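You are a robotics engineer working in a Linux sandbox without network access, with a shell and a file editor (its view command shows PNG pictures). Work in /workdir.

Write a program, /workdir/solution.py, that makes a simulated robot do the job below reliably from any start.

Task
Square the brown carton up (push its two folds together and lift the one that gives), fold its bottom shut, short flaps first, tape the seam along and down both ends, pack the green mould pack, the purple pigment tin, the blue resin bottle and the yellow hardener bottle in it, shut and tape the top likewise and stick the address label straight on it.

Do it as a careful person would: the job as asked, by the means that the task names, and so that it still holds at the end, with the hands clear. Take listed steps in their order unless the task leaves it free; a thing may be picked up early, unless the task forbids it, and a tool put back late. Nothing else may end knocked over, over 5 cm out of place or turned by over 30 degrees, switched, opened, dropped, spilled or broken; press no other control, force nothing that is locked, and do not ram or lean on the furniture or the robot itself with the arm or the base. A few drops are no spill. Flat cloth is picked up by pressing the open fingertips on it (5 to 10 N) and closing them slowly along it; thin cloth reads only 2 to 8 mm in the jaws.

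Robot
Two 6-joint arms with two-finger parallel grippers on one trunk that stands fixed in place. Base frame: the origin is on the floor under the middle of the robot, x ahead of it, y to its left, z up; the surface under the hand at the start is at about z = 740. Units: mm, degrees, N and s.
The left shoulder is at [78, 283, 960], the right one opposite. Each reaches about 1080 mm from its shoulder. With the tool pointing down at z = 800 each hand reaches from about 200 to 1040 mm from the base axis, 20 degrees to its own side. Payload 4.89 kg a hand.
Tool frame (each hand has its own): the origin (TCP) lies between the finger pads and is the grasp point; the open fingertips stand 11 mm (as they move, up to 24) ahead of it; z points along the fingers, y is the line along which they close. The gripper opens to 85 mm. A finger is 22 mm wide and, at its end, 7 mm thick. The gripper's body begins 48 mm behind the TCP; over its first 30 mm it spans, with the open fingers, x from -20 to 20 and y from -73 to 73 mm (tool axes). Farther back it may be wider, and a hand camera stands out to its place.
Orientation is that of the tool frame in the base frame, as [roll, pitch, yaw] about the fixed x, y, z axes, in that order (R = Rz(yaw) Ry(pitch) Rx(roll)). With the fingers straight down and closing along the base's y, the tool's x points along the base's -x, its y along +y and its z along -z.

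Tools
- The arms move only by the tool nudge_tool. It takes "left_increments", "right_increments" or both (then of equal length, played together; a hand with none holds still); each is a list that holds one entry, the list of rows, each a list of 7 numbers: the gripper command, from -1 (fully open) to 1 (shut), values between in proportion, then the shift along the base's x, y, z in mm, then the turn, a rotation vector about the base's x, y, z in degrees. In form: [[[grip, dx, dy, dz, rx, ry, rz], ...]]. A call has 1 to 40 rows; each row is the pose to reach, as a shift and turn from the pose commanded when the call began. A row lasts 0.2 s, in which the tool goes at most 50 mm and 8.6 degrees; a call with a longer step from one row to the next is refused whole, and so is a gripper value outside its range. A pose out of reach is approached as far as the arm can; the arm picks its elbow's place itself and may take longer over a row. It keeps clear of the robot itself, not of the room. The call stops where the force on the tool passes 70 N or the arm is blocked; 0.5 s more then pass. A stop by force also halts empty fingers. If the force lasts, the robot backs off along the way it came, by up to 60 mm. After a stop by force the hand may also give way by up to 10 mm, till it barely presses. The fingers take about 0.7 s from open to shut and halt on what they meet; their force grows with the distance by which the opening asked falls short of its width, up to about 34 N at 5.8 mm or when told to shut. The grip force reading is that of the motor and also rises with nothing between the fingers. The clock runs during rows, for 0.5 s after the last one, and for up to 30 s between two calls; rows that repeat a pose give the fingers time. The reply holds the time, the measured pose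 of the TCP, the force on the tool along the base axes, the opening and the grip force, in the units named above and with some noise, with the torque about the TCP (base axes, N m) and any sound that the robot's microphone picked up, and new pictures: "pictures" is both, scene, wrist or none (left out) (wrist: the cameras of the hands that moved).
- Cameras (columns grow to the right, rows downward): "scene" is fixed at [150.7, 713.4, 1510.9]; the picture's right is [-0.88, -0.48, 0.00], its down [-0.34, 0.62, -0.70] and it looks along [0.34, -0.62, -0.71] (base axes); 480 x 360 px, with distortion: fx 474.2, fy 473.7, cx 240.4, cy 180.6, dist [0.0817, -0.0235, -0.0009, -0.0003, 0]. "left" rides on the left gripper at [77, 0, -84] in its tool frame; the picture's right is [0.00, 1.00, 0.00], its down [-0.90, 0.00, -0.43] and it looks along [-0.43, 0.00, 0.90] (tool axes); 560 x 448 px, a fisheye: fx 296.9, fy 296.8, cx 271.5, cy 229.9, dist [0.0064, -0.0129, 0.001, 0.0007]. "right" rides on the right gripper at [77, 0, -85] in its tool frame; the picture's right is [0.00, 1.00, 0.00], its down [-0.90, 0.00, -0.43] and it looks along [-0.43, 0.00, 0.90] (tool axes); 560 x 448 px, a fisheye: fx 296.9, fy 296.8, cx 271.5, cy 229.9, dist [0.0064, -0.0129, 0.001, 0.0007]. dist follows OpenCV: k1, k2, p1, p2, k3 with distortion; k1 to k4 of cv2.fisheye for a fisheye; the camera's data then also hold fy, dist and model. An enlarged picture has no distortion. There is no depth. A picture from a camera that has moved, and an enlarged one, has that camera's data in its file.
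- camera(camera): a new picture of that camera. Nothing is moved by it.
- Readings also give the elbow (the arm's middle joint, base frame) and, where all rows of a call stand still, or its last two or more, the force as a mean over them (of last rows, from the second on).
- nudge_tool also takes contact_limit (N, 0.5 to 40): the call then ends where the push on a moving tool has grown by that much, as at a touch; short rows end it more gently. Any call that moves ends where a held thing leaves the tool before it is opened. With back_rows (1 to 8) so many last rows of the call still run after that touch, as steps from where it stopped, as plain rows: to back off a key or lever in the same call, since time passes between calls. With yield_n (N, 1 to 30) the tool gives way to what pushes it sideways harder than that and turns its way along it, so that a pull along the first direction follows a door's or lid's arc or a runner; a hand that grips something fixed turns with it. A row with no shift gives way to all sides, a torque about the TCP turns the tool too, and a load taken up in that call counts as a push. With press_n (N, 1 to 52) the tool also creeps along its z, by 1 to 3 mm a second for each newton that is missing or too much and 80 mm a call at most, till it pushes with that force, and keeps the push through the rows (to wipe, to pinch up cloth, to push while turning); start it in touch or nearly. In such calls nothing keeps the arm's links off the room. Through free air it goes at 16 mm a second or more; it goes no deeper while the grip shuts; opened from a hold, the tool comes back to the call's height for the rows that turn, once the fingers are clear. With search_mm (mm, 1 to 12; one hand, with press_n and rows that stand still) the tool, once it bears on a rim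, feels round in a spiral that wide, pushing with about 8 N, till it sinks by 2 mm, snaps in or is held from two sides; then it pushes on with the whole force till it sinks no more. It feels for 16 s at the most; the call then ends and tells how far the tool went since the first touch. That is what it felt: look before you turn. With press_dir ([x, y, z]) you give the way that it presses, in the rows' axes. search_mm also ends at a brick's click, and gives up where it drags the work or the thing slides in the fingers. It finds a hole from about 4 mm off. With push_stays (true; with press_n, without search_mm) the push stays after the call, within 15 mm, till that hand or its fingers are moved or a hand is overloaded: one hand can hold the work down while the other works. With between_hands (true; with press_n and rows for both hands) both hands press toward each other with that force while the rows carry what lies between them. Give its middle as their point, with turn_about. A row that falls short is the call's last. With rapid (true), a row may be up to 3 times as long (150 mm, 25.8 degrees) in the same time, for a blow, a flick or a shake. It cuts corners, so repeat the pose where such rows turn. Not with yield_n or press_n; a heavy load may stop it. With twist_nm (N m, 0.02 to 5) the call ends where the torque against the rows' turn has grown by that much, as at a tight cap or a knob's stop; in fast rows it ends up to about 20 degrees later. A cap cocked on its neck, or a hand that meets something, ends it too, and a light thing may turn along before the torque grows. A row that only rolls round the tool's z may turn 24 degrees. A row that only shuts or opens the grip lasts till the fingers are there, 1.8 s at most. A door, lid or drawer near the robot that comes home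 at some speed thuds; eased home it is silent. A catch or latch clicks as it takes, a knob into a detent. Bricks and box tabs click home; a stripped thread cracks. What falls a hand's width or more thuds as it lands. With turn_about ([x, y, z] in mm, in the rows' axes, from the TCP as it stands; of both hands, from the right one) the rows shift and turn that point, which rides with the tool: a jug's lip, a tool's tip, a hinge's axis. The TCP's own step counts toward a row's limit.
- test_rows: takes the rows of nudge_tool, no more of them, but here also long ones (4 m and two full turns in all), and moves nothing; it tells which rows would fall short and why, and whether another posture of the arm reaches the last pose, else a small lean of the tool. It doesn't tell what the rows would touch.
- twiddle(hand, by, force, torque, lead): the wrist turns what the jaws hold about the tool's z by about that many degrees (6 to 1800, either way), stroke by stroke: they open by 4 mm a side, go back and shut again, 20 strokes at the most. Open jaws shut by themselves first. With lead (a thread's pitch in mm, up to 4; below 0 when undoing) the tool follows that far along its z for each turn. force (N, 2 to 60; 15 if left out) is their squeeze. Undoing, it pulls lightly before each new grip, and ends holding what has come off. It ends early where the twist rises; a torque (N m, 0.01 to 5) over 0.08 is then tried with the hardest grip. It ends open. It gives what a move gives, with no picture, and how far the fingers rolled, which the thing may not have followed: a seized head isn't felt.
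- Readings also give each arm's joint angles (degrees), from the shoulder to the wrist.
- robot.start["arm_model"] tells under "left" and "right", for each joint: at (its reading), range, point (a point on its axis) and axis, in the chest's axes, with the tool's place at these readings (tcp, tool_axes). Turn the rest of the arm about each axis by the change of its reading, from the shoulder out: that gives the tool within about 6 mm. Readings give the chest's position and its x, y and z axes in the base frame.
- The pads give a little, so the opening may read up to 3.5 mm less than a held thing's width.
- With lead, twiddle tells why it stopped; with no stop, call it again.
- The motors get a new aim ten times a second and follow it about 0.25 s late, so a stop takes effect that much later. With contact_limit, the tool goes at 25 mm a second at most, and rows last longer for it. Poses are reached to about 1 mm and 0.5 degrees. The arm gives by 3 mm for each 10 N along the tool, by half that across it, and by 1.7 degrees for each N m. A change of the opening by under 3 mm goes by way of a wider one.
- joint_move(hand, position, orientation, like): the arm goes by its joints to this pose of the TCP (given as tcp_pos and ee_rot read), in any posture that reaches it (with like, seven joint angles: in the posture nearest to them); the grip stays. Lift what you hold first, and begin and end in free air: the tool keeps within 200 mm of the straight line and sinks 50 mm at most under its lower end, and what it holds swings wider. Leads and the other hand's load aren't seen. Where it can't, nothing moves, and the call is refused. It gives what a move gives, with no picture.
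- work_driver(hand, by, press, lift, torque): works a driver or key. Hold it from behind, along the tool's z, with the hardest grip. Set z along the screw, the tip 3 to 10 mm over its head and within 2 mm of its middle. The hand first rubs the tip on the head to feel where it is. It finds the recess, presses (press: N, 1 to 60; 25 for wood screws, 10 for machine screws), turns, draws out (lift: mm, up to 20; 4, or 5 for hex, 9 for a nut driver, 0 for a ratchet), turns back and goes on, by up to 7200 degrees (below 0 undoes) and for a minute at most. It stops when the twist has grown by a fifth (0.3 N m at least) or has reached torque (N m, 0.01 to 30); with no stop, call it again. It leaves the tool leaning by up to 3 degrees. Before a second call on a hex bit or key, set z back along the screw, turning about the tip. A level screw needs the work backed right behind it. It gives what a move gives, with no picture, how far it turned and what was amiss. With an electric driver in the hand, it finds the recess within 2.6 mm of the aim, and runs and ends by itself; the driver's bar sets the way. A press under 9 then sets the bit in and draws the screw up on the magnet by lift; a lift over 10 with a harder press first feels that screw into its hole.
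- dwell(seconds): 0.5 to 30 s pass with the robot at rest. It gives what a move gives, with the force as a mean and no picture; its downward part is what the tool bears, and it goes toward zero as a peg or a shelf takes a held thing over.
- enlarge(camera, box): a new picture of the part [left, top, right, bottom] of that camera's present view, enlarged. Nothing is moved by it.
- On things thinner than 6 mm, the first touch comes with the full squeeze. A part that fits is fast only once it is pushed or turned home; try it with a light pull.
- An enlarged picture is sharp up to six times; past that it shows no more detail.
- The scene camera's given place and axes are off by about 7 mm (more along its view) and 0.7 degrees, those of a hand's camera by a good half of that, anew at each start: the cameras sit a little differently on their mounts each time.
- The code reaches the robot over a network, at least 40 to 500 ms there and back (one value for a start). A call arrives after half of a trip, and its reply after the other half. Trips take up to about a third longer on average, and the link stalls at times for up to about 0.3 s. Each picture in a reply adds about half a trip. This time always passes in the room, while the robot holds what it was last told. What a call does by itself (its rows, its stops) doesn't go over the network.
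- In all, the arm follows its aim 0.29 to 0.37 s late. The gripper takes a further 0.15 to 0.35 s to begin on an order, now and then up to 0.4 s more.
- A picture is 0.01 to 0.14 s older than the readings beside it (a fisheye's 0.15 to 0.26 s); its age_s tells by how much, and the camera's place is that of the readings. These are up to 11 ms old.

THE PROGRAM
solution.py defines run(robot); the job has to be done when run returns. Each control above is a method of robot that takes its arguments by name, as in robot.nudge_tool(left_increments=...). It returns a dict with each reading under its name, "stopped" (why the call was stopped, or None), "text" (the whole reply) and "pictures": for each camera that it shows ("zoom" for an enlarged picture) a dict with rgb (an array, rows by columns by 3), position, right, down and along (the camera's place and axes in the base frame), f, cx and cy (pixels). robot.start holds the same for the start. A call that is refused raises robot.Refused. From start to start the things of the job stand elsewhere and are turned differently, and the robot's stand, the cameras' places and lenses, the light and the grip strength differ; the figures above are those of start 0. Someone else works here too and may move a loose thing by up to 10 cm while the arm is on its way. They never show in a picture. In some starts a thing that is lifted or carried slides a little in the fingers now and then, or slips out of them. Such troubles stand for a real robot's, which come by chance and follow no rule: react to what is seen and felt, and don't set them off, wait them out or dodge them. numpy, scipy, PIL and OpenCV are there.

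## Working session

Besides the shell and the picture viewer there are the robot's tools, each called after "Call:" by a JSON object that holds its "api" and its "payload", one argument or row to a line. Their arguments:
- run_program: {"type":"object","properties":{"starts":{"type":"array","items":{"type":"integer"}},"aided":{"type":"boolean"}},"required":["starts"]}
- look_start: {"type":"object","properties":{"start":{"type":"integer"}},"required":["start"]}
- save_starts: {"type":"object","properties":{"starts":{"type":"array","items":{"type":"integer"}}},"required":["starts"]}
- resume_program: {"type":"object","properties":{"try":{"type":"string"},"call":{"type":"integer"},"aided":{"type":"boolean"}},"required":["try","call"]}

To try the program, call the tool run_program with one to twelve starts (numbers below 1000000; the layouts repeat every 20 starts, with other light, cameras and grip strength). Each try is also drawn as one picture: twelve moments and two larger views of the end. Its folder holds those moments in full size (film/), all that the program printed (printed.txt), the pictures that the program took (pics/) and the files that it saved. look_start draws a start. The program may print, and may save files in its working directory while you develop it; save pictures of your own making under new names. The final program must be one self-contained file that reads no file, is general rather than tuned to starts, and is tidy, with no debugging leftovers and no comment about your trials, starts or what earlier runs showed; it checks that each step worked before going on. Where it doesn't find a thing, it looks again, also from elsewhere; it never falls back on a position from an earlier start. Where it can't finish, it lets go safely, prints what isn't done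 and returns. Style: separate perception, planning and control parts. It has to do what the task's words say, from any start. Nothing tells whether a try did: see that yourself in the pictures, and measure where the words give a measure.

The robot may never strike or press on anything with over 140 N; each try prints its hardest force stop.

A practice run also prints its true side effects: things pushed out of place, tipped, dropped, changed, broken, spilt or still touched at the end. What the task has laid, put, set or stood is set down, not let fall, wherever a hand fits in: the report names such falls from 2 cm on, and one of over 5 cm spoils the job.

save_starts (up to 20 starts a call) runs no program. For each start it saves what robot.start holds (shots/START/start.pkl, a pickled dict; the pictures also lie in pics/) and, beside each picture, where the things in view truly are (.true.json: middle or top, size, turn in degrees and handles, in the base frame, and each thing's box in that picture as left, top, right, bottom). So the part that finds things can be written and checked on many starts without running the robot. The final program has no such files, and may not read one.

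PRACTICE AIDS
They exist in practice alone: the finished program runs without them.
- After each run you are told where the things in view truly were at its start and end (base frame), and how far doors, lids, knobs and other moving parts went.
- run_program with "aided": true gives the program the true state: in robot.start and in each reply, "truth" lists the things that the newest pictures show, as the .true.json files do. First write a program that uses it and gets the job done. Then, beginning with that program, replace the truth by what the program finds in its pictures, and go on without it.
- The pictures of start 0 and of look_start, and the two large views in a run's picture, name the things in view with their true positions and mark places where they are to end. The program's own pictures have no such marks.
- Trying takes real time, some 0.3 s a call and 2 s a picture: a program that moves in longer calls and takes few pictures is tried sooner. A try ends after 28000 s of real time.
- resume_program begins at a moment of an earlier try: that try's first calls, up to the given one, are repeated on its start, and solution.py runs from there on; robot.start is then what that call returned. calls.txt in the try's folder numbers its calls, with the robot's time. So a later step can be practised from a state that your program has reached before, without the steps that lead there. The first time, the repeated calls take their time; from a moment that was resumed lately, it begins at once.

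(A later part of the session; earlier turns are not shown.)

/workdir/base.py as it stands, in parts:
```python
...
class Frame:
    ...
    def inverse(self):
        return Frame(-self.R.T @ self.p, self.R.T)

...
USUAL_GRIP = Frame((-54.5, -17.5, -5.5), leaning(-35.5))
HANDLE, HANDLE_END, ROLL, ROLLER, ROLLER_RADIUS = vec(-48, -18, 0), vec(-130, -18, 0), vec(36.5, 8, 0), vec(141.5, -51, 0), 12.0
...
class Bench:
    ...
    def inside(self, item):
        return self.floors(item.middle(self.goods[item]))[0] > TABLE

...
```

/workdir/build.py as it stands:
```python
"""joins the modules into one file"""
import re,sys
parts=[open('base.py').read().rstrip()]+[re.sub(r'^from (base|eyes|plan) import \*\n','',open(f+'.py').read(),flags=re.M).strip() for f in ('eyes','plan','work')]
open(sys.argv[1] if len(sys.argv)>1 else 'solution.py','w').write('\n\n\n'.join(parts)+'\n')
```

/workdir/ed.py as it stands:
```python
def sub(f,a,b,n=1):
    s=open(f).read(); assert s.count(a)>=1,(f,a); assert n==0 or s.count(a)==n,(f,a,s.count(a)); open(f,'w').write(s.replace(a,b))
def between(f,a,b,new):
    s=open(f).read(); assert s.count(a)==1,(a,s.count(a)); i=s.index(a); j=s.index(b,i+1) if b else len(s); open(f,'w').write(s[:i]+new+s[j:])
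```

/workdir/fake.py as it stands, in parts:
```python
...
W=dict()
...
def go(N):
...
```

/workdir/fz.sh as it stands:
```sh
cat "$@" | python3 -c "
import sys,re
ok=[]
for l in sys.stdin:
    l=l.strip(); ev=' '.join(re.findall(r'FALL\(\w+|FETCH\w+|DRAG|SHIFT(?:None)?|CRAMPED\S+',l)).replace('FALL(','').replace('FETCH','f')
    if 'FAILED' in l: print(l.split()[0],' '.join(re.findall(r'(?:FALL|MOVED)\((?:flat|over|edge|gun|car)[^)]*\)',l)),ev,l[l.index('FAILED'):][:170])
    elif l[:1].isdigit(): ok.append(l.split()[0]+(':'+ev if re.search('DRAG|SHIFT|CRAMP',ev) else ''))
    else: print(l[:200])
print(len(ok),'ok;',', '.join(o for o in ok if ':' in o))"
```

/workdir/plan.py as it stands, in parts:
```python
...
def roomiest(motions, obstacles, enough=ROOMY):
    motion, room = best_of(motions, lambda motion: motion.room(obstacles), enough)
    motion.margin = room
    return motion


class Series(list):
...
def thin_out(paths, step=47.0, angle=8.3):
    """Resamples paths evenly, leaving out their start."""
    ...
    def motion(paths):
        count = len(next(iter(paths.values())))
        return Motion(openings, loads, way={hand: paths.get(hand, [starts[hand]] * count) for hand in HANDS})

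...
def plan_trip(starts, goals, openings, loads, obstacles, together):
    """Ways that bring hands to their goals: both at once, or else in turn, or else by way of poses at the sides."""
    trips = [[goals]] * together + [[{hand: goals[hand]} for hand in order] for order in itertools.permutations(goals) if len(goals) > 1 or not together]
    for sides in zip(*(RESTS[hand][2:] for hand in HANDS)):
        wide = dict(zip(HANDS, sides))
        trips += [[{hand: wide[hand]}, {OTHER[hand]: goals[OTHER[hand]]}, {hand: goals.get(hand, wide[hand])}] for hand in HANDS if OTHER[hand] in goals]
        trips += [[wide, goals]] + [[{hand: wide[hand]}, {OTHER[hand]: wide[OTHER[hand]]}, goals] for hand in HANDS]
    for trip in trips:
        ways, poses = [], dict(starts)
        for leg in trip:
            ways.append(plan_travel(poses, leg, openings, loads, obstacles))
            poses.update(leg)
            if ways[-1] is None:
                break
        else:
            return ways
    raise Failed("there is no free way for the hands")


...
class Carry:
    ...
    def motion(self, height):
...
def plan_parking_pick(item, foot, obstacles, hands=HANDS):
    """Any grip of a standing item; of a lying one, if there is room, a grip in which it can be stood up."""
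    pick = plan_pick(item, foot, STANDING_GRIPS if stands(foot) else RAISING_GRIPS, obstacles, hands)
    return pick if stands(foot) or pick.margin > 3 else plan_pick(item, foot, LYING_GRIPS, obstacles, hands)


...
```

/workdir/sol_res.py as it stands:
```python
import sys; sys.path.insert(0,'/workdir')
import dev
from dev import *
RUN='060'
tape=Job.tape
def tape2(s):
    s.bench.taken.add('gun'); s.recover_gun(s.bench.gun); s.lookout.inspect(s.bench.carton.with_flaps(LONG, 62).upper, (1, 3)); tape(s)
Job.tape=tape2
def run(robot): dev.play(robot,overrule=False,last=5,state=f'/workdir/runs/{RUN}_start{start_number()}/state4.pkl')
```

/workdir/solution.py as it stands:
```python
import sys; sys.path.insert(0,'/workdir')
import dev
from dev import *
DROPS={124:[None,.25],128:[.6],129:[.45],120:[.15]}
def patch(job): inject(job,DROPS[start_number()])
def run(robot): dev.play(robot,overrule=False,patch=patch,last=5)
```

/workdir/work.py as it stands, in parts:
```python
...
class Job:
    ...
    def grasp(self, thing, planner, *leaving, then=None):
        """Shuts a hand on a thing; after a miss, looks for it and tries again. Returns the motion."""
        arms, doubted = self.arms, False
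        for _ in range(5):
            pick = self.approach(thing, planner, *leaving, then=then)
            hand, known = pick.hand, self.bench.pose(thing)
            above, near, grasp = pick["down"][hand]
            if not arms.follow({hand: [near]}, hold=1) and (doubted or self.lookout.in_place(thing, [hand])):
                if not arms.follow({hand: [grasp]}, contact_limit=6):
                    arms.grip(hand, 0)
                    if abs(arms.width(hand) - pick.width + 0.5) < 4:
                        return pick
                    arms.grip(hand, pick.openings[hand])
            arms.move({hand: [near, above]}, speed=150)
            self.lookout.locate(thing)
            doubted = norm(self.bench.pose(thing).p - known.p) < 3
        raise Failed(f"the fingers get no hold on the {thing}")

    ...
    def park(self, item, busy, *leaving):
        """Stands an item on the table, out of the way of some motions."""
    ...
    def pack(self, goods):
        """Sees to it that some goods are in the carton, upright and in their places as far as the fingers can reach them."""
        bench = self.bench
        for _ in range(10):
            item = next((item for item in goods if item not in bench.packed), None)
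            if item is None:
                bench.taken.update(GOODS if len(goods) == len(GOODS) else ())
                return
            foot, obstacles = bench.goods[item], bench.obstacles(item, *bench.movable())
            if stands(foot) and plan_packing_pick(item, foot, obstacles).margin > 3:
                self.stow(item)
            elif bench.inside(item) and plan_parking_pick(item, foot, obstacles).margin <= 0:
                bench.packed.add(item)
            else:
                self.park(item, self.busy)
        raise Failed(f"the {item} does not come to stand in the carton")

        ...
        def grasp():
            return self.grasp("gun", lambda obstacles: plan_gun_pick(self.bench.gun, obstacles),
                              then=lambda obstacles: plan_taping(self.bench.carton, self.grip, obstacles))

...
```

```bash
cd /workdir; python3 build.py && cp solution.py good_064.py; rm -rf bak064; mkdir bak064; cp base.py eyes.py plan.py work.py bak064; for s in 128 129 120; do echo == $s; awk '/  INJECTED DROP at [0-9]/{f=1} f' runs/064_start$s/log.txt | grep "INJ\|STOCK\|fetch_gun.touch\|drag:" | sed 's/ green.*//' | cut -c1-200 | head -8; done; sh fz.sh o1.txt
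```

```text
== 128
   INJECTED DROP at 0.6 [ 450.8  122.  1279.1]
   STOCK gun [562.4 303.9 765.3] handle [481.5 354.1 755.3] yaw -21 tilt 174 true [[565.0, 306.0, 767.0], [[484.0, 354.0, 761.0]], -20.0, 176] carton [444.5 -61.4 856. ]
148 t374 tape.recover_gun.fetch_gun.touch:768 l[ 573  418 1034] F[-0.8  0.3 -3.2] o21.6 STOP stopped in row 12 (left hand): the force on the tool changed by as muc  
   STOCK gun [463.7 370.1 769. ] handle [395.4 303.  769. ] yaw 34 tilt 0 true [[466.0, 369.0, 769.0], [[398.0, 303.0, 769.0]], 33.0, 0] carton [444.7 -61.  856. ]
== 129
   INJECTED DROP at 0.45 [ 278.7  200.2 1163.9]
   STOCK gun [383.2 331.4 763.3] handle [440.9 406.8 751.5] yaw -117 tilt 167 true [[385.0, 327.0, 767.0], [[444.0, 400.0, 760.0]], -118.0, 176] carton [491.8  89.2 856. ]
   STOCK gun [383.  331.5 763.3] handle [440.6 407.  751.2] yaw -117 tilt 165 true [[385.0, 327.0, 767.0], [[444.0, 400.0, 760.0]], -118.0, 176] carton [491.8  89.1 856. ]
178 t462 tape.recover_gun.fetch_gun.touch:768 l[ 496  322 1034] F[ 1.4  0.5 -2.5] o22.2 STOP stopped in row 11 (left hand): the force on the tool changed by as muc  
   STOCK gun [385.2 278.7 769. ] handle [313.8 215.  769. ] yaw 31 tilt 0 true [[387.0, 277.0, 769.0], [[315.0, 214.0, 769.0]], 31.0, 0] carton [491.8  89.1 856. ]
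== 120
   INJECTED DROP at 0.15 [ 397.3  276.8 1096.6]
   STOCK gun [367.3 241.1 775. ] handle [271.6 240.7 773.9] yaw -10 tilt 12 true [[366.0, 242.0, 769.0], [[271.0, 240.0, 769.0]], -9.0, 0] carton [418.9  64.2 856. ]
158 t404 tape.recover_gun.fetch_gun.touch:768 l[ 537  400 1041] F[-0.4  0.2 -3.3] o21.8 STOP stopped in row 9 (left hand): the force on the tool changed by as much  
   STOCK gun [440.  335.6 769. ] handle [383.4 258.4 769. ] yaw 43 tilt 0 true [[442.0, 336.0, 769.0], [[385.0, 260.0, 769.0]], 43.0, 0] carton [418.9  64.4 856. ]
81 MOVED(gun [  3. -38.]) FALL(flat 371,9,-112) SHIFTNone CRAMPED(gun) fl22 flat fl22 SHIFTNone CRAMPED(yellow FAILED pack the yellow hardener bottle: there is no room for the hands at the yellow hardener bottle ['pack:567', 'park:519', 'grasp:444', 'approach:97', 'approach:429', 
85  CRAMPED(blue FAILED find the things: there is no room for the hands at the blue resin bottle ['prepare:395', 'park:519', 'grasp:444', 'approach:97', 'approach:429', 'make_room:420']
114   FAILED find the things: the purple pigment tin cannot be stood aside ['prepare:391', 'clear:474', 'park:526']
116  SHIFTNone CRAMPED(yellow FAILED pack the yellow hardener bottle: there is no room for the hands at the yellow hardener bottle ['pack:567', 'park:519', 'grasp:444', 'approach:97', 'approach:429', 
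120   FAILED find the things: there is no room to move the green mould pack aside ['prepare:391', 'clear:474', 'park:519', 'grasp:444', 'approach:97', 'approach:429', 'make_roo
124 MOVED(gun [-13. -40.])  FAILED turn it over: there is no room to turn the carton ['turn_over:645', 'carry_through:634', 'require:65']
52 ok; 83:SHIFT flat, 84:edge DRAG fl36 SHIFT, 87:edge fl36 SHIFT, 89:edge DRAG fl36, 91:SHIFTNone, 104:edge fl36 SHIFT, 106:over DRAG fl22, 119:over fl22 SHIFTNone, 121:flat DRAG, 129:flat fl22 SHIFT
```

```bash
cd /workdir && cat > e1.py <<'EOF'
from ed import *
between('plan.py','''    ways = (motion({hand: [starts[hand], *line''','def plan_trip','''    for lines in ((straight_line, joint_line), (bowed_line,)):
        way = roomiest((motion({hand: [starts[hand], *line(hand, starts[hand] + rise * Z, goal + fall * Z), goal] for hand, goal in goals.items()})
                        for rise, fall in rises for line in lines), obstacles, wanted)
        if way.margin >= min(wanted, 10.0):
            return thin_out({hand: way.paths[hand] for hand in goals})
    return None


''')
EOF
python3 e1.py; grep "FAILED" o1.txt | sed -E 's/ sim [0-9]+ calls [0-9]+ cpu [0-9]+//; s/ ![a-z]+-?[0-9]+@[^ ]*//g; s/FAILED.*//; s/ ca-?[0-9]+//g' | cut -c1-330
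cat > t8.py <<'EOF'
import fake,sys,work,plan,io,contextlib
from work import *
pt=plan.plan_trip
def trip(*a):
    ways=pt(*a); b=fake.W['job'].bench
    if b and 'gun' in b.taken and 'right' in a[3]:
        P=np.array([(p@USUAL_GRIP.inverse())@ROLL for w in ways if 'right' in w for p in w['right']])
        if len(P)>8:
            d=-(P[:,:2]@b.table[:,:2].T+b.table[:,2]).max(1); R.append('%d rows edge %.0f (%d<40) top %.0f'%(len(P),d.min(),(d<40).sum(),P[:,2].max()-740))
    return ways
work.plan_trip=trip
for N in map(int,sys.argv[1:]):
    R=[]
    with contextlib.redirect_stdout(io.StringIO()): fake.go(N)
    print(N,' | '.join(R))
EOF
pkill -f fake.py; export OMP_NUM_THREADS=1; python3 t8.py 0 1 2 4 6 > o2.txt & python3 t8.py 7 11 13 15 16; wait; cat o2.txt
```

```text
81 515,55,30 515,55,0 gr29 bl25 | | | | MOVED(gun [  3. -38.]) SHIFTNone CRAMPED(gun) FETCHl22 gu8 gu5 FALL(flat 371,9,-112) FETCHl22 gu20 gu33 | | | gr28 | pu20 | MOVED(blu [-31.  69.]) bl31 | ye18 SLIP(yellow up 540,67 in) ye3 SLIP(yellow lies 551,85 in) SHIFTNone CRAMPED(yellow hardener bottle) 
85 515,55,0 515,55,0 ye22 MOVED(blu [ 95. -25.]) CRAMPED(blue resin bottle) 
114 490,105,0 490,80,0 gr22 pu23 SLIP(purple lies 527,284) MOVED(pur [-77.  58.]) pu24 MOVED(pur [-8. 45.]) pu31 SLIP(purple lies 613,267) pu41 pu35 SLIP(purple up 646,238) 
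116 565,30,15 565,30,0 | | | | gu30 | | | gr29 | pu21 | bl26 | ye23 SLIP(yellow lies 728,-254) SHIFTNone CRAMPED(yellow hardener bottle) 
120 415,55,0 465,55,0 pu15 bl25 SLIP(blue lies 616,-225) bl14 MOVED(blu [42. 37.]) bl9 SLIP(blue lies 360,-185) MOVED(blu [18. 39.]) gr1 
124 440,-20,-15 440,30,0 gr24 ye15 | | | | MOVED(gun [-13. -40.]) gu1 | 
7 29 rows edge 38 (6<40) top 510 | 27 rows edge 67 (0<40) top 363 | 20 rows edge 62 (0<40) top 350 | 14 rows edge 42 (0<40) top 299
11 45 rows edge -489 (32<40) top 542 | 31 rows edge -80 (29<40) top 293 | 29 rows edge 45 (0<40) top 328 | 30 rows edge -43 (29<40) top 227
13 14 rows edge 46 (0<40) top 275 | 14 rows edge 38 (2<40) top 417 | 14 rows edge 64 (0<40) top 212 | 14 rows edge 13 (3<40) top 356
15 17 rows edge 53 (0<40) top 330 | 16 rows edge 1 (4<40) top 359 | 15 rows edge 53 (0<40) top 212 | 17 rows edge 1 (4<40) top 300
16 15 rows edge 99 (0<40) top 275 | 16 rows edge -64 (7<40) top 360 | 17 rows edge 99 (0<40) top 212 | 17 rows edge -61 (7<40) top 301
0 14 rows edge 68 (0<40) top 275 | 14 rows edge -32 (5<40) top 358 | 16 rows edge 19 (5<40) top 327 | 14 rows edge 17 (2<40) top 299
1 14 rows edge 38 (1<40) top 321 | 13 rows edge 65 (0<40) top 356 | 15 rows edge 29 (3<40) top 269 | 13 rows edge 25 (2<40) top 298
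2 14 rows edge 116 (0<40) top 275 | 15 rows edge -16 (3<40) top 359 | 15 rows edge 100 (0<40) top 212 | 16 rows edge 34 (1<40) top 299
4 21 rows edge 77 (0<40) top 410 | 16 rows edge -2 (4<40) top 363 | 20 rows edge 43 (0<40) top 348 | 14 rows edge -8 (4<40) top 299
6 20 rows edge 26 (4<40) top 412 | 14 rows edge 81 (0<40) top 361 | 20 rows edge 26 (4<40) top 349 | 14 rows edge 81 (0<40) top 299
```

```bash
cd /workdir && cat > e1.py <<'EOF'
from ed import *
sub('plan.py','''    for trip in trips:
''','''    for trip in sorted(trips, key=lambda trip: sum(hand in loads for leg in trip for hand in leg)):
''')
sub('plan.py','''or else by way of poses at the sides."""''','''or else by way of poses at the sides.

    Rather an empty hand goes round than a laden one."""''')
sub('work.py','''        for _ in range(5):
            pick = self.grasp(item, lambda obstacles: plan_parking_pick''','''        for _ in range(8):
            pick = self.grasp(item, lambda obstacles: plan_parking_pick''')
sub('work.py','''            elif bench.inside(item) and plan_parking_pick(item, foot, obstacles).margin <= 0:
                bench.packed.add(item)
            else:
                self.park(item, self.busy)
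''','''            elif not bench.inside(item):
                self.park(item, self.busy)
            elif plan_parking_pick(item, foot, obstacles).margin <= 0:
                bench.packed.add(item)
            else:
                with contextlib.suppress(Cramped):
                    self.park(item, self.busy)
''')
sub('sol_res.py',"RUN='060'","RUN='063'")
EOF
python3 e1.py; export OMP_NUM_THREADS=1; python3 t8.py 11 & DROP=1 python3 fake.py 81 114 > o2.txt; wait; sh fz.sh o2.txt; sed -n '176,179p' runs/063_start124/calls.txt | cut -c1-150; cp sol_res.py solution.py; (DROP=1 nohup nice python3 fake.py $(seq 138 219) > o1.txt 2>&1 &)
```

```text
11 45 rows edge -489 (32<40) top 542 | 31 rows edge -80 (29<40) top 293 | 29 rows edge 45 (0<40) top 328 | 30 rows edge -43 (29<40) top 227
2 ok; 81:SHIFTNone CRAMPED(gun) fl22 flat fl22 SHIFTNone CRAMPED(yellow
176 455.9 s nudge_tool
177 457.0 s nudge_tool
178 476.2 s nudge_tool
179 477.2 s nudge_tool
```

Call:
{"api": "resume_program", "payload": {
  "try": "063_start124",
  "call": 177,
  "aided": true
}}

```text
start 124: the program ran to its end; ended at 775 s after 122 calls; force stops 0; side effects: none; picture: runs/065_start124/film.png
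truly, at the start (base frame, mm): green mould pack middle [390.0, -250.0, 761.0], turned -125.0 degrees; brown carton inside top [398.0, 32.0, 808.0], turned -106.0 degrees; purple pigment tin middle [282.0, -272.0, 756.0], turned 17.0 degrees; blue resin bottle middle [349.0, -330.0, 780.0], turned 19.0 degrees; yellow hardener bottle middle [552.0, -232.0, 775.0], turned -113.0 degrees; address label middle [615.0, -259.0, 815.0], turned -101.0 degrees; carton leaflet middle [726.0, 37.0, 873.0], turned -93.0 degrees; red cottage roof middle [532.0, -388.0, 771.0], turned -90.0 degrees; red tape gun middle [445.0, 231.0, 769.0], turned -4.0 degrees; upper cottage storey middle [435.0, -358.0, 767.0], turned -110.0 degrees; brown carton left top flap middle [526.0, 28.0, 748.0], turned to 0.0 degrees (shut 90.0, open 0.0); garden leaflet middle [726.0, -588.0, 873.0], turned -90.0 degrees; brown carton left wall middle [449.0, 49.0, 748.0], turned to 2.0 degrees (shut 90.0, open 0.0); brown carton front top flap middle [522.0, -2.0, 742.0], turned to 0.0 degrees (shut 90.0, open 0.0); lower cottage storey middle [357.0, -403.0, 763.0], turned -75.0 degrees; label feeder middle [693.0, -275.0, 808.0], turned -101.0 degrees
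truly, at the end (base frame, mm): brown carton middle [491.0, 105.0, 856.0], turned -177.0 degrees; green mould pack middle [491.0, -289.0, 761.0], turned -124.0 degrees; brown carton inside top [495.0, 38.0, 901.0], turned -177.0 degrees; purple pigment tin middle [282.0, -272.0, 756.0], turned 17.0 degrees; blue resin bottle middle [349.0, -330.0, 780.0], turned 19.0 degrees; yellow hardener bottle middle [569.0, -173.0, 775.0], turned 157.0 degrees; address label middle [615.0, -259.0, 815.0], turned -101.0 degrees; brown carton front bottom flap middle [493.0, 71.0, 907.0], turned to 90.5 degrees (shut 90.0, open 0.0); brown carton back bottom flap middle [490.0, 4.0, 907.0], turned to 90.4 degrees (shut 90.0, open 0.0); brown carton right bottom flap middle [428.0, 33.0, 902.0], turned to 92.2 degrees (shut 90.0, open 0.0); brown carton left bottom flap middle [555.0, 43.0, 901.0], turned to 93.8 degrees (shut 90.0, open 0.0); brown carton back wall middle [492.0, -29.0, 856.0], turned to 93.0 degrees (shut 90.0, open 0.0); brown carton right wall middle [395.0, 33.0, 856.0], turned to 87.0 degrees (shut 90.0, open 0.0); brown carton left wall middle [588.0, 43.0, 856.0], turned to 87.0 degrees (shut 90.0, open 0.0); brown carton front top flap middle [491.0, 104.0, 773.0], turned to 0.8 degrees (shut 90.0, open 0.0); brown carton back top flap middle [492.0, -29.0, 773.0], turned to 0.9 degrees (shut 90.0, open 0.0)
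truly, parts that move: brown carton left top flap turns from 90 (shut) to 0 (open) degrees: 0 at the start, 0 to 3.9 on the way, 1.3 at the end; brown carton left wall turns from 90 (shut) to 0 (open) degrees: 2 at the start, 2 to 134.8 on the way, 87 at the end; brown carton front top flap turns from 90 (shut) to 0 (open) degrees: 0 at the start, 0 to 1 on the way, 0.8 at the end; brown carton right top flap turns from 90 (shut) to 0 (open) degrees: -0 at the start, -0 to 0.3 on the way, 0.3 at the end; brown carton right wall turns from 90 (shut) to 0 (open) degrees: 2 at the start, 2 to 134.8 on the way, 87 at the end; brown carton back top flap turns from 90 (shut) to 0 (open) degrees: 0 at the start, -0.2 to 1 on the way, 0.9 at the end; brown carton back wall turns from 90 (shut) to 0 (open) degrees: 178 at the start, 45.2 to 178 on the way, 93 at the end; brown carton right bottom flap turns from 90 (shut) to 0 (open) degrees: -0 at the start, -0 to 153.2 on the way, 92.2 at the end
ALL DONE
clock 771.3 calls 120
```

```bash
cd /workdir; python3 build.py; grep "STOCK\|fetch_gun\|approached" runs/065_start124/log.txt | grep -v tours | sed 's/ green.*//; s/tape.*recover_gun.//' | cut -c1-170 | head -16; sh fz.sh o1.txt
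```

```text
   STOCK gun [421.5 119.5 794.4] handle [507.5 152.9 769. ] yaw -163 tilt 69 true [[422.0, 127.0, 789.0], [[511.0, 155.0, 772.0]], -162.0, 90] carton [529.1  35.4 856. ]
   approached gun margin 12
18 t506 recover_gun.fetch_gun.grasp:762 l[567 176 812]e[ 0.8 -0.3 -0.1] F[ 0.9 -0.9  0.4] o64.5   
20 t510 recover_gun.fetch_gun.grasp:762 l[544 166 769]e[ 0.3  0.5 -0.1] F[ 0.3  0.  -0.6] o64.5   
21 t512 recover_gun.fetch_gun.grasp.grip:449 l[544 166 769]e[ 0.2  0.5 -0.3] F[-0.4 -0.1  0.1] o34.0   
22 t514 recover_gun.fetch_gun.soften.grip:89 l[544 166 769]e[ 0.1  0.5 -0.4] F[-0.2  0.2  0.1] o34.2   
23 t521 recover_gun.fetch_gun:797 l[ 490  193 1189]e[-0.6 -0.1 -0.3] F[-0.4  0.1 -3.8] o34.4   
25 t531 recover_gun.fetch_gun:797 l[ 562  271 1060]e[-0.3  0.3 -0.2] F[ 0.2  0.1 -4.2] o34.4   
26 t535 recover_gun.fetch_gun.touch:771 l[ 563  271 1011] F[ 0.5 -0.2 -4.7] o34.4 STOP stopped in row 19 (left hand): the force on the tool changed by as muc  
27 t543 recover_gun.fetch_gun:797 l[323 172 790]e[-0.7  1.1  1.9] F[-1.2  1.1  3.5] o34.1   
28 t547 recover_gun.fetch_gun.release.grip:97 l[322 172 790]e[-1.1  1.4  1.5] F[ 0.  -0.1 -0.8] o64.2   
29 t548 recover_gun.fetch_gun:797 l[318 138 942]e[-0.9 -0.3  0.6] F[0.9 0.5 0.5] o64.2   
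30 t552 recover_gun.fetch_gun.take_stock.rise:228 l[ 319  139 1000]e[0.2 0.  0.4] F[ 0.7 -0.2 -0.3] o64.2 r[ 522 -318 1109]e[-0.2 -0.1  0. ] F[ 0.3 -1.   0.5] o60.5   
31 t556 fetch_gun.take_stock.travel.<genexpr>:135 l[ 412  257 1152]e[-0.4  0.5  0.9] F[0.1 0.  0.4] o64.2 r[ 411 -257 1150]e[-0.6 -0.5 -0.7] F[-0.1 -0.2  0.1] o60.5   
   STOCK gun [446.3 218.2 769. ] handle [357.3 183.  769. ] yaw 11 tilt 0 true [[448.0, 217.0, 769.0], [[359.0, 182.0, 769.0]], 11.0, 0] carton [566.8  28.2 856. ]
   approached carton margin 21
166 FALL(flat 538,201,-125) flat SHIFTNone CRAMPED(blue FAILED pack the blue resin bottle: there is no room for the hands at the blue resin bottle ['pack:565', 'park:519', 'grasp:444', 'approach:97', 'approach:429', 'make_room
197   FAILED find the things: there is no room to move the green mould pack aside ['prepare:391', 'clear:474', 'park:519', 'grasp:444', 'approach:97', 'approach:429', 'make_roo
204 FALL(over 585,-214,-147) over SHIFTNone CRAMPED(gun) FAILED tape its bottom: there is no room for the hands at the gun ['tape:825', 'recover_gun:797', 'fetch_gun:762', 'grasp:444', 'approach:97', 'approach:429', 'make_room:
205 FALL(flat 505,297,106) flat fl22 SHIFTNone CRAMPED(purple FAILED pack the purple pigment tin: there is no room for the hands at the purple pigment tin ['pack:563', 'stow:531', 'grasp:444', 'approach:97', 'approach:429', 'make_ro
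68 ok; 142:edge fl36 SHIFT, 144:over fl22 SHIFT, 146:flat SHIFT, 148:edge DRAG fl36, 154:edge DRAG fl36, 156:SHIFT flat fl22, 161:CRAMPED(carton) SHIFT flat fl22, 162:edge fl36 SHIFT, 164:over DRAG fl22, 172:flat SHIFTNone, 174:over DRAG fl22, 176:SHIFT over fl22, 177:edge fl36 SHIFT, 183:SHIFTNone CRAMPED(gun) fl22 edge fl36, 185:over DRAG fl22, 186:over DRAG fl22, 189:over DRAG fl22, 195:edge DRAG fl36, 196:SHIFT flat SHIFT, 200:edge DRAG fl36, 201:SHIFT flat, 203:SHIFT edge fl36
```

```bash
cd /workdir && pkill -f fake.py; python3 build.py && cp solution.py good_066.py && rm -rf bak064 && mkdir -p bak066 && cp base.py eyes.py plan.py work.py bak066; head -22 solution.py; wc solution.py; grep -n "print(\|open(\|pickle\|truth" solution.py; python3 -m pyflakes solution.py 2>&1 | head; cat proof.py | head -30
```

```text
"""Makes up, packs, tapes and labels a carton with two arms.

The parts, in order: geometry and shapes, perception, planning, control.
Lengths are in mm, angles in degrees and forces in N.
"""
import contextlib
import functools
import itertools
import re

import cv2
import numpy as np
from scipy import ndimage
from scipy.optimize import least_squares
from scipy.spatial import ConvexHull

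# ================================================================ geometry

HANDS = ("left", "right")
SIDE = {"left": 1, "right": -1}
OTHER = {"left": "right", "right": "left"}
X, Y, Z = np.eye(3)
  3018  18125 149441 solution.py
3015:            print(f"Stopped because {trouble}. Not done: {'; '.join(name for name, _ in steps[k:])}.")
python3.13: No module named pyflakes
"""proof.py RUNPREFIX.. : per try, the program's own pictures of bottom ends, packed carton, top ends, label -> v/a.png"""
import sys,glob,json,cv2,numpy as np
rows=[]
for d in [d for a in sys.argv[1:] for d in sorted(glob.glob(f'runs/{a}*'))]:
    P=[]
    for f in sorted(glob.glob(d+'/pics/*_[lr]*.json')):
        j=json.load(open(f)); P.append((int(f.split('/')[-1][:3]),'left' if 'left' in f.split('/')[-1] else 'right',np.array(j['position']),np.array(j['along']),f[:-4]+'png'))
    def end(hand,z): return [p for p in P if p[0]>40 and p[1]==hand and abs(p[2][2]-z)<9 and p[3][0]*(1 if hand=='right' else -1)>.3 and abs(p[3][1])<abs(p[3][0])]
    tl,tr=end('left',1017.5),end('right',1017.5); n=P[-1][0]
    bl,br=[[p for p in end(h,1081) if p[0]<n*.55] for h in('left','right')]
    def score(p):
        h=cv2.cvtColor(cv2.imread(p[4])[60:330,160:400],cv2.COLOR_BGR2HSV); s=(h[...,1]>110)&(h[...,2]>35)
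        return min(((h[...,0]>a)&(h[...,0]<b)&s).sum() for a,b in((45,85),(100,118),(20,33)))
    inside=max([p for p in P if n*.5<p[0]<n*.8],key=score)
    ims=[]
    for p in (bl[-1:],br[-1:],[inside],tl[-1:],tr[-1:],P[-2:-1]):
        im=np.zeros((250,280,3),np.uint8)
        if p:
            im=cv2.imread(p[0][4])[40:335,110:440]; im=cv2.resize(np.clip(im*(150/np.percentile(im,80)),0,255).astype(np.uint8),(280,250),interpolation=cv2.INTER_AREA)
            cv2.putText(im,f"{d.split('start')[1]}:{p[0][0]}",(3,14),0,.5,(0,255,255),1)
        ims.append(im)
    rows.append(np.hstack(ims))
cv2.imwrite('v/a.png',np.vstack(rows))
```

Call:
{"api": "run_program", "payload": {
  "starts": [113,114,115,116]
}}

```text
start 113: the program ran to its end; ended at 1163 s after 445 calls; force stops 0; side effects: none; picture: runs/066_start113/film.png
truly, at the start (base frame, mm): brown carton middle [522.0, 211.0, 742.0], turned -84.0 degrees; green mould pack middle [367.0, -32.0, 761.0], turned -60.0 degrees; brown carton inside top [478.0, 206.0, 808.0], turned -84.0 degrees; purple pigment tin middle [537.0, -66.0, 756.0], turned 101.0 degrees; blue resin bottle middle [347.0, 164.0, 780.0], turned -3.0 degrees; yellow hardener bottle middle [350.0, 107.0, 775.0], turned -133.0 degrees; address label middle [676.0, -18.0, 815.0], turned -119.0 degrees; red tape gun middle [558.0, 433.0, 769.0], turned 5.0 degrees; upper cottage storey middle [535.0, -158.0, 767.0], turned -110.0 degrees; brown carton left wall middle [519.0, 241.0, 748.0], turned to 2.0 degrees (shut 90.0, open 0.0); brown carton left bottom flap middle [440.0, 233.0, 748.0], turned to 0.0 degrees (shut 90.0, open 0.0); red cottage roof middle [632.0, -188.0, 771.0], turned -90.0 degrees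; label feeder middle [746.0, -56.0, 808.0], turned -119.0 degrees; brown carton left top flap middle [599.0, 249.0, 748.0], turned to 0.0 degrees (shut 90.0, open 0.0); lower cottage storey middle [457.0, -203.0, 763.0], turned -75.0 degrees; brown carton front bottom flap middle [439.0, 203.0, 742.0], turned to 0.0 degrees (shut 90.0, open 0.0)
truly, at the end (base frame, mm): brown carton middle [507.0, 251.0, 792.0], turned 15.0 degrees; address label middle [535.0, 154.0, 845.0], turned -75.0 degrees; brown carton left top flap middle [464.0, 170.0, 838.0], turned to 92.7 degrees (shut 90.0, open 0.0); brown carton right top flap middle [587.0, 203.0, 838.0], turned to 92.4 degrees (shut 90.0, open 0.0); brown carton back top flap middle [534.0, 154.0, 843.0], turned to 90.5 degrees (shut 90.0, open 0.0); brown carton front top flap middle [516.0, 219.0, 843.0], turned to 90.4 degrees (shut 90.0, open 0.0); brown carton left wall middle [432.0, 161.0, 792.0], turned to 89.4 degrees (shut 90.0, open 0.0); brown carton right wall middle [619.0, 212.0, 792.0], turned to 89.4 degrees (shut 90.0, open 0.0); brown carton back wall middle [543.0, 122.0, 792.0], turned to 90.6 degrees (shut 90.0, open 0.0); red tape gun middle [556.0, 435.0, 769.0], turned 6.0 degrees; carton leaflet middle [843.0, 279.0, 873.0], turned -90.0 degrees; red turret top middle [382.0, -143.0, 754.0], turned -90.0 degrees; upper cottage storey middle [535.0, -158.0, 767.0], turned -110.0 degrees; light switch rocker middle [986.0, 250.0, 1193.0], turned to 7.0 degrees (shut -7.0, open 7.0); lower cottage storey middle [457.0, -203.0, 763.0], turned -75.0 degrees; label feeder middle [746.0, -56.0, 808.0], turned -119.0 degrees
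truly, parts that move: brown carton left wall turns from 90 (shut) to 0 (open) degrees: 2 at the start, 2 to 134.7 on the way, 89.4 at the end; brown carton left bottom flap turns from 90 (shut) to 0 (open) degrees: 0 at the start, 0 to 155 on the way, 89.6 at the end; brown carton left top flap turns from 90 (shut) to 0 (open) degrees: 0 at the start, 0 to 153.8 on the way, 92.7 at the end; brown carton front bottom flap turns from 90 (shut) to 0 (open) degrees: 0 at the start, -0.3 to 90.6 on the way, 90 at the end; brown carton right wall turns from 90 (shut) to 0 (open) degrees: 2 at the start, 2 to 134.7 on the way, 89.4 at the end; brown carton back wall turns from 90 (shut) to 0 (open) degrees: 178 at the start, 45.3 to 178 on the way, 90.6 at the end; brown carton right bottom flap turns from 90 (shut) to 0 (open) degrees: -0 at the start, -0 to 155.4 on the way, 91.3 at the end; light switch rocker turns from -7 (shut) to 7 (open) degrees: 7 at the start, 7 to 7 on the way, 7 at the end

start 114: the program ran to its end; ended at 988 s after 424 calls; force stops 0; side effects: none; picture: runs/066_start114/film.png
truly, at the start (base frame, mm): brown carton middle [392.0, 197.0, 742.0], turned -113.0 degrees; green mould pack middle [351.0, -91.0, 761.0], turned -99.0 degrees; brown carton inside top [351.0, 215.0, 808.0], turned -113.0 degrees; purple pigment tin middle [252.0, -48.0, 756.0], turned 139.0 degrees; blue resin bottle middle [477.0, -74.0, 780.0], turned 87.0 degrees; yellow hardener bottle middle [601.0, 67.0, 775.0], turned 38.0 degrees; address label middle [619.0, -78.0, 815.0], turned -91.0 degrees; red tape gun middle [502.0, 434.0, 769.0], turned -2.0 degrees; label feeder middle [699.0, -80.0, 808.0], turned -91.0 degrees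; red cottage roof middle [532.0, -188.0, 771.0], turned -90.0 degrees; upper cottage storey middle [435.0, -158.0, 767.0], turned -110.0 degrees; carton leaflet middle [786.0, 257.0, 873.0], turned -90.0 degrees; brown carton back top flap middle [418.0, 45.0, 750.0], turned to 0.0 degrees (shut 90.0, open 0.0); lower cottage storey middle [357.0, -203.0, 763.0], turned -75.0 degrees; door lever middle [922.0, 711.0, 1021.0], turned to -0.0 degrees (shut 0.0, open 40.0); light switch rocker middle [886.0, 250.0, 1193.0], turned to 7.0 degrees (shut -7.0, open 7.0)
truly, at the end (base frame, mm): brown carton middle [511.0, 173.0, 792.0], turned 0.0 degrees; address label middle [514.0, 74.0, 845.0], turned -89.0 degrees; brown carton back top flap middle [518.0, 73.0, 843.0], turned to 90.4 degrees (shut 90.0, open 0.0); brown carton front top flap middle [511.0, 140.0, 843.0], turned to 90.3 degrees (shut 90.0, open 0.0); brown carton left top flap middle [451.0, 108.0, 839.0], turned to 90.5 degrees (shut 90.0, open 0.0); brown carton right top flap middle [578.0, 105.0, 836.0], turned to 95.5 degrees (shut 90.0, open 0.0); brown carton back wall middle [518.0, 40.0, 792.0], turned to 93.0 degrees (shut 90.0, open 0.0); brown carton left wall middle [418.0, 106.0, 792.0], turned to 87.0 degrees (shut 90.0, open 0.0); brown carton right wall middle [611.0, 107.0, 792.0], turned to 87.0 degrees (shut 90.0, open 0.0); carton leaflet middle [786.0, 257.0, 873.0], turned -90.0 degrees; light switch rocker middle [886.0, 250.0, 1193.0], turned to 7.0 degrees (shut -7.0, open 7.0); upper cottage storey middle [435.0, -158.0, 767.0], turned -110.0 degrees; red cottage roof middle [532.0, -188.0, 771.0], turned -90.0 degrees; red tape gun middle [501.0, 433.0, 769.0], turned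 -2.0 degrees; lower cottage storey middle [357.0, -203.0, 763.0], turned -75.0 degrees; red turret top middle [282.0, -143.0, 754.0], turned -90.0 degrees
truly, parts that move: brown carton back top flap turns from 90 (shut) to 0 (open) degrees: 0 at the start, -108.4 to 90.4 on the way, 90.4 at the end; door lever turns from 0 (shut) to 40 (open) degrees: -0 at the start, -0 to -0 on the way, -0 at the end; light switch rocker turns from -7 (shut) to 7 (open) degrees: 7 at the start, 7 to 7 on the way, 7 at the end; brown carton left wall turns from 90 (shut) to 0 (open) degrees: 2 at the start, 2 to 134.7 on the way, 87 at the end; brown carton left bottom flap turns from 90 (shut) to 0 (open) degrees: 0 at the start, 0 to 154.4 on the way, 89.6 at the end; brown carton left top flap turns from 90 (shut) to 0 (open) degrees: 0 at the start, 0 to 150.3 on the way, 90.5 at the end; brown carton front bottom flap turns from 90 (shut) to 0 (open) degrees: 0 at the start, -2.4 to 90.5 on the way, 90 at the end; brown carton front top flap turns from 90 (shut) to 0 (open) degrees: 0 at the start, -108.1 to 90.4 on the way, 90.3 at the end

start 115: the program ran to its end; ended at 143 s after 52 calls; force stops 0; side effects: none; picture: runs/066_start115/film.png
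truly, at the start (base frame, mm): brown carton middle [531.0, 115.0, 742.0], turned -62.0 degrees; green mould pack middle [482.0, -159.0, 761.0], turned -86.0 degrees; brown carton inside top [491.0, 94.0, 808.0], turned -62.0 degrees; purple pigment tin middle [347.0, -49.0, 756.0], turned 129.0 degrees; blue resin bottle middle [735.0, -64.0, 780.0], turned 78.0 degrees; yellow hardener bottle middle [319.0, -136.0, 775.0], turned -179.0 degrees; address label middle [567.0, -153.0, 815.0], turned -95.0 degrees; brown carton left top flap middle [587.0, 179.0, 748.0], turned to 0.0 degrees (shut 90.0, open 0.0); red tape gun middle [544.0, 325.0, 769.0], turned 1.0 degrees; brown carton front top flap middle [605.0, 154.0, 742.0], turned to 0.0 degrees (shut 90.0, open 0.0); brown carton left wall middle [517.0, 142.0, 748.0], turned to 2.0 degrees (shut 90.0, open 0.0); brown carton back top flap middle [665.0, 39.0, 750.0], turned to 0.0 degrees (shut 90.0, open 0.0); label feeder middle [647.0, -160.0, 808.0], turned -95.0 degrees; carton leaflet middle [880.0, 52.0, 873.0], turned -90.0 degrees; upper cottage storey middle [535.0, -258.0, 767.0], turned -110.0 degrees; brown carton back wall middle [591.0, 0.0, 750.0], turned to 178.0 degrees (shut 90.0, open 0.0)
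truly, at the end (base frame, mm): brown carton middle [575.0, 54.0, 742.0], turned -43.0 degrees; green mould pack middle [464.0, -178.0, 761.0], turned -86.0 degrees; purple pigment tin middle [347.0, -49.0, 756.0], turned 129.0 degrees; blue resin bottle middle [735.0, -64.0, 780.0], turned 78.0 degrees; yellow hardener bottle middle [319.0, -136.0, 775.0], turned -179.0 degrees; address label middle [567.0, -153.0, 815.0], turned -95.0 degrees; brown carton back top flap middle [632.0, 114.0, 875.0], turned to 0.0 degrees (shut 90.0, open 0.0); brown carton back bottom flap middle [518.0, -9.0, 875.0], turned to 0.0 degrees (shut 90.0, open 0.0); brown carton back wall middle [575.0, 53.0, 875.0], turned to 90.6 degrees (shut 90.0, open 0.0); brown carton left top flap middle [558.0, 178.0, 809.0], turned to 0.0 degrees (shut 90.0, open 0.0); brown carton right bottom flap middle [592.0, -71.0, 808.0], turned to -0.0 degrees (shut 90.0, open 0.0); brown carton left bottom flap middle [450.0, 61.0, 809.0], turned to 0.0 degrees (shut 90.0, open 0.0); brown carton right top flap middle [700.0, 46.0, 808.0], turned to -0.0 degrees (shut 90.0, open 0.0); brown carton left wall middle [504.0, 119.0, 809.0], turned to 89.4 degrees (shut 90.0, open 0.0); brown carton right wall middle [646.0, -13.0, 809.0], turned to 89.4 degrees (shut 90.0, open 0.0); brown carton front top flap middle [632.0, 115.0, 742.0], turned to 0.1 degrees (shut 90.0, open 0.0)
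truly, parts that move: brown carton left top flap turns from 90 (shut) to 0 (open) degrees: 0 at the start, 0 to 0 on the way, 0 at the end; brown carton front top flap turns from 90 (shut) to 0 (open) degrees: 0 at the start, 0 to 0.1 on the way, 0.1 at the end; brown carton left wall turns from 90 (shut) to 0 (open) degrees: 2 at the start, 2 to 134.7 on the way, 89.4 at the end; brown carton back top flap turns from 90 (shut) to 0 (open) degrees: 0 at the start, 0 to 0 on the way, 0 at the end; brown carton back wall turns from 90 (shut) to 0 (open) degrees: 178 at the start, 45.3 to 178 on the way, 90.6 at the end; brown carton back bottom flap turns from 90 (shut) to 0 (open) degrees: 0 at the start, 0 to 0 on the way, 0 at the end; brown carton left bottom flap turns from 90 (shut) to 0 (open) degrees: 0 at the start, 0 to 0 on the way, 0 at the end; light switch rocker turns from -7 (shut) to 7 (open) degrees: 7 at the start, 7 to 7 on the way, 7 at the end
Stopped because there is no room to turn the carton. Not done: stand it bottom up; fold its bottom shut; tape its bottom; turn it over; open its top wide; pack the green mould pack; pack the purple pigment tin; pack the blue resin bottle; pack the yellow hardener bottle; fold its top shut; tape its top; stick the label on.

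start 116: the program ran to its end; ended at 934 s after 356 calls; force stops 0; side effects: none; picture: runs/066_start116/film.png
truly, at the start (base frame, mm): green mould pack middle [725.0, -134.0, 761.0], turned -34.0 degrees; brown carton inside top [594.0, 123.0, 808.0], turned -105.0 degrees; purple pigment tin middle [662.0, -194.0, 756.0], turned 132.0 degrees; blue resin bottle middle [781.0, -10.0, 780.0], turned -19.0 degrees; yellow hardener bottle middle [725.0, -269.0, 775.0], turned 35.0 degrees; address label middle [896.0, 44.0, 815.0], turned -36.0 degrees; red tape gun middle [527.0, 334.0, 769.0], turned 34.0 degrees; red turret top middle [760.0, -220.0, 754.0], turned -45.0 degrees; brown carton left bottom flap middle [568.0, 162.0, 748.0], turned to 0.0 degrees (shut 90.0, open 0.0); brown carton front bottom flap middle [556.0, 133.0, 742.0], turned to 0.0 degrees (shut 90.0, open 0.0); battery tea light middle [810.0, -284.0, 757.0], turned -45.0 degrees; brown carton left wall middle [645.0, 141.0, 748.0], turned to 2.0 degrees (shut 90.0, open 0.0); brown carton right wall middle [596.0, -43.0, 744.0], turned to 2.0 degrees (shut 90.0, open 0.0); brown carton back top flap middle [684.0, -36.0, 750.0], turned to 0.0 degrees (shut 90.0, open 0.0); brown carton back wall middle [603.0, -14.0, 750.0], turned to 178.0 degrees (shut 90.0, open 0.0); lower cottage storey middle [856.0, -209.0, 763.0], turned -30.0 degrees
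truly, at the end (base frame, mm): brown carton middle [563.0, 98.0, 792.0], turned -1.0 degrees; address label middle [564.0, -1.0, 845.0], turned -91.0 degrees; brown carton back top flap middle [565.0, -3.0, 843.0], turned to 90.4 degrees (shut 90.0, open 0.0); brown carton front top flap middle [562.0, 64.0, 843.0], turned to 90.4 degrees (shut 90.0, open 0.0); brown carton left top flap middle [500.0, 33.0, 838.0], turned to 92.7 degrees (shut 90.0, open 0.0); brown carton right top flap middle [627.0, 28.0, 837.0], turned to 93.1 degrees (shut 90.0, open 0.0); brown carton back wall middle [564.0, -36.0, 792.0], turned to 92.3 degrees (shut 90.0, open 0.0); brown carton left wall middle [467.0, 33.0, 792.0], turned to 87.7 degrees (shut 90.0, open 0.0); brown carton right wall middle [660.0, 28.0, 792.0], turned to 87.7 degrees (shut 90.0, open 0.0); red tape gun middle [526.0, 335.0, 769.0], turned 34.0 degrees; label feeder middle [942.0, 109.0, 808.0], turned -36.0 degrees; carton leaflet middle [833.0, 419.0, 873.0], turned -45.0 degrees; red turret top middle [760.0, -220.0, 754.0], turned -45.0 degrees
truly, parts that move: brown carton left bottom flap turns from 90 (shut) to 0 (open) degrees: 0 at the start, 0 to 160.4 on the way, 89.6 at the end; brown carton front bottom flap turns from 90 (shut) to 0 (open) degrees: 0 at the start, -1.2 to 90.5 on the way, 90 at the end; brown carton left wall turns from 90 (shut) to 0 (open) degrees: 2 at the start, 2 to 134.9 on the way, 87.7 at the end; brown carton right wall turns from 90 (shut) to 0 (open) degrees: 2 at the start, 2 to 89.9 on the way, 87.7 at the end; brown carton back top flap turns from 90 (shut) to 0 (open) degrees: 0 at the start, -107.4 to 90.5 on the way, 90.4 at the end; brown carton back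 wall turns from 90 (shut) to 0 (open) degrees: 178 at the start, 45.1 to 178 on the way, 92.3 at the end; light switch rocker turns from -7 (shut) to 7 (open) degrees: 7 at the start, 7 to 7 on the way, 7 at the end; brown carton left top flap turns from 90 (shut) to 0 (open) degrees: 0 at the start, 0 to 153.8 on the way, 92.7 at the end
```

```bash
cd /workdir; cmp solution.py good_066.py; python3 proof.py 066_start113 066_start114 066_start116; cp v/a.png v/b.png; ls runs/066_start115 runs/066_start115/pics | tr '\n' ' ' | cut -c1-1500; cat runs/066_start115/calls.txt | awk '{printf "%s:%s ",$1,$2}'
```

```text
runs/066_start115: calls.txt film film.png pics printed.txt solution.py  runs/066_start115/pics: 000_left.json 000_left.png 000_right.json 000_right.png 000_scene.json 000_scene.png 003_left.json 003_left.png 003_right.json 003_right.png 006_left.json 006_left.png 006_right.json 006_right.png 009_left.json 009_left.png 009_right.json 009_right.png 011_left.json 011_left.png 011_right.json 011_right.png 014_left.json 014_left.png 014_right.json 014_right.png 017_left.json 017_left.png 017_right.json 017_right.png 020_right.json 020_right.png 022_right.json 022_right.png 035_right.json 035_right.png 038_left.json 038_left.png 049_left.json 049_left.png 049_right.json 049_right.png 052_left.json 052_left.png 052_right.json 052_right.png 068_left.json 068_left.png 068_right.json 068_right.png 
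1:1.5 2:4.3 3:6.1 4:8.8 5:9.7 6:12.1 7:13.1 8:16.8 9:17.7 10:20.2 11:21.1 12:23.4 13:24.3 14:51.1 15:52.0 16:53.6 17:54.6 18:57.2 19:59.4 20:64.2 21:65.2 22:66.7 23:68.8 24:70.7 25:72.7 26:74.2 27:75.1 28:80.9 29:82.7 30:84.5 31:86.1 32:87.7 33:89.2 34:91.9 35:93.2 36:98.5 37:99.4 38:103.8 39:104.9 40:107.5 41:108.7 42:111.0 43:113.9 44:117.8 45:121.1 46:123.1 47:124.7 48:129.3 49:132.7 50:136.0 51:136.9 52:142.8 
```

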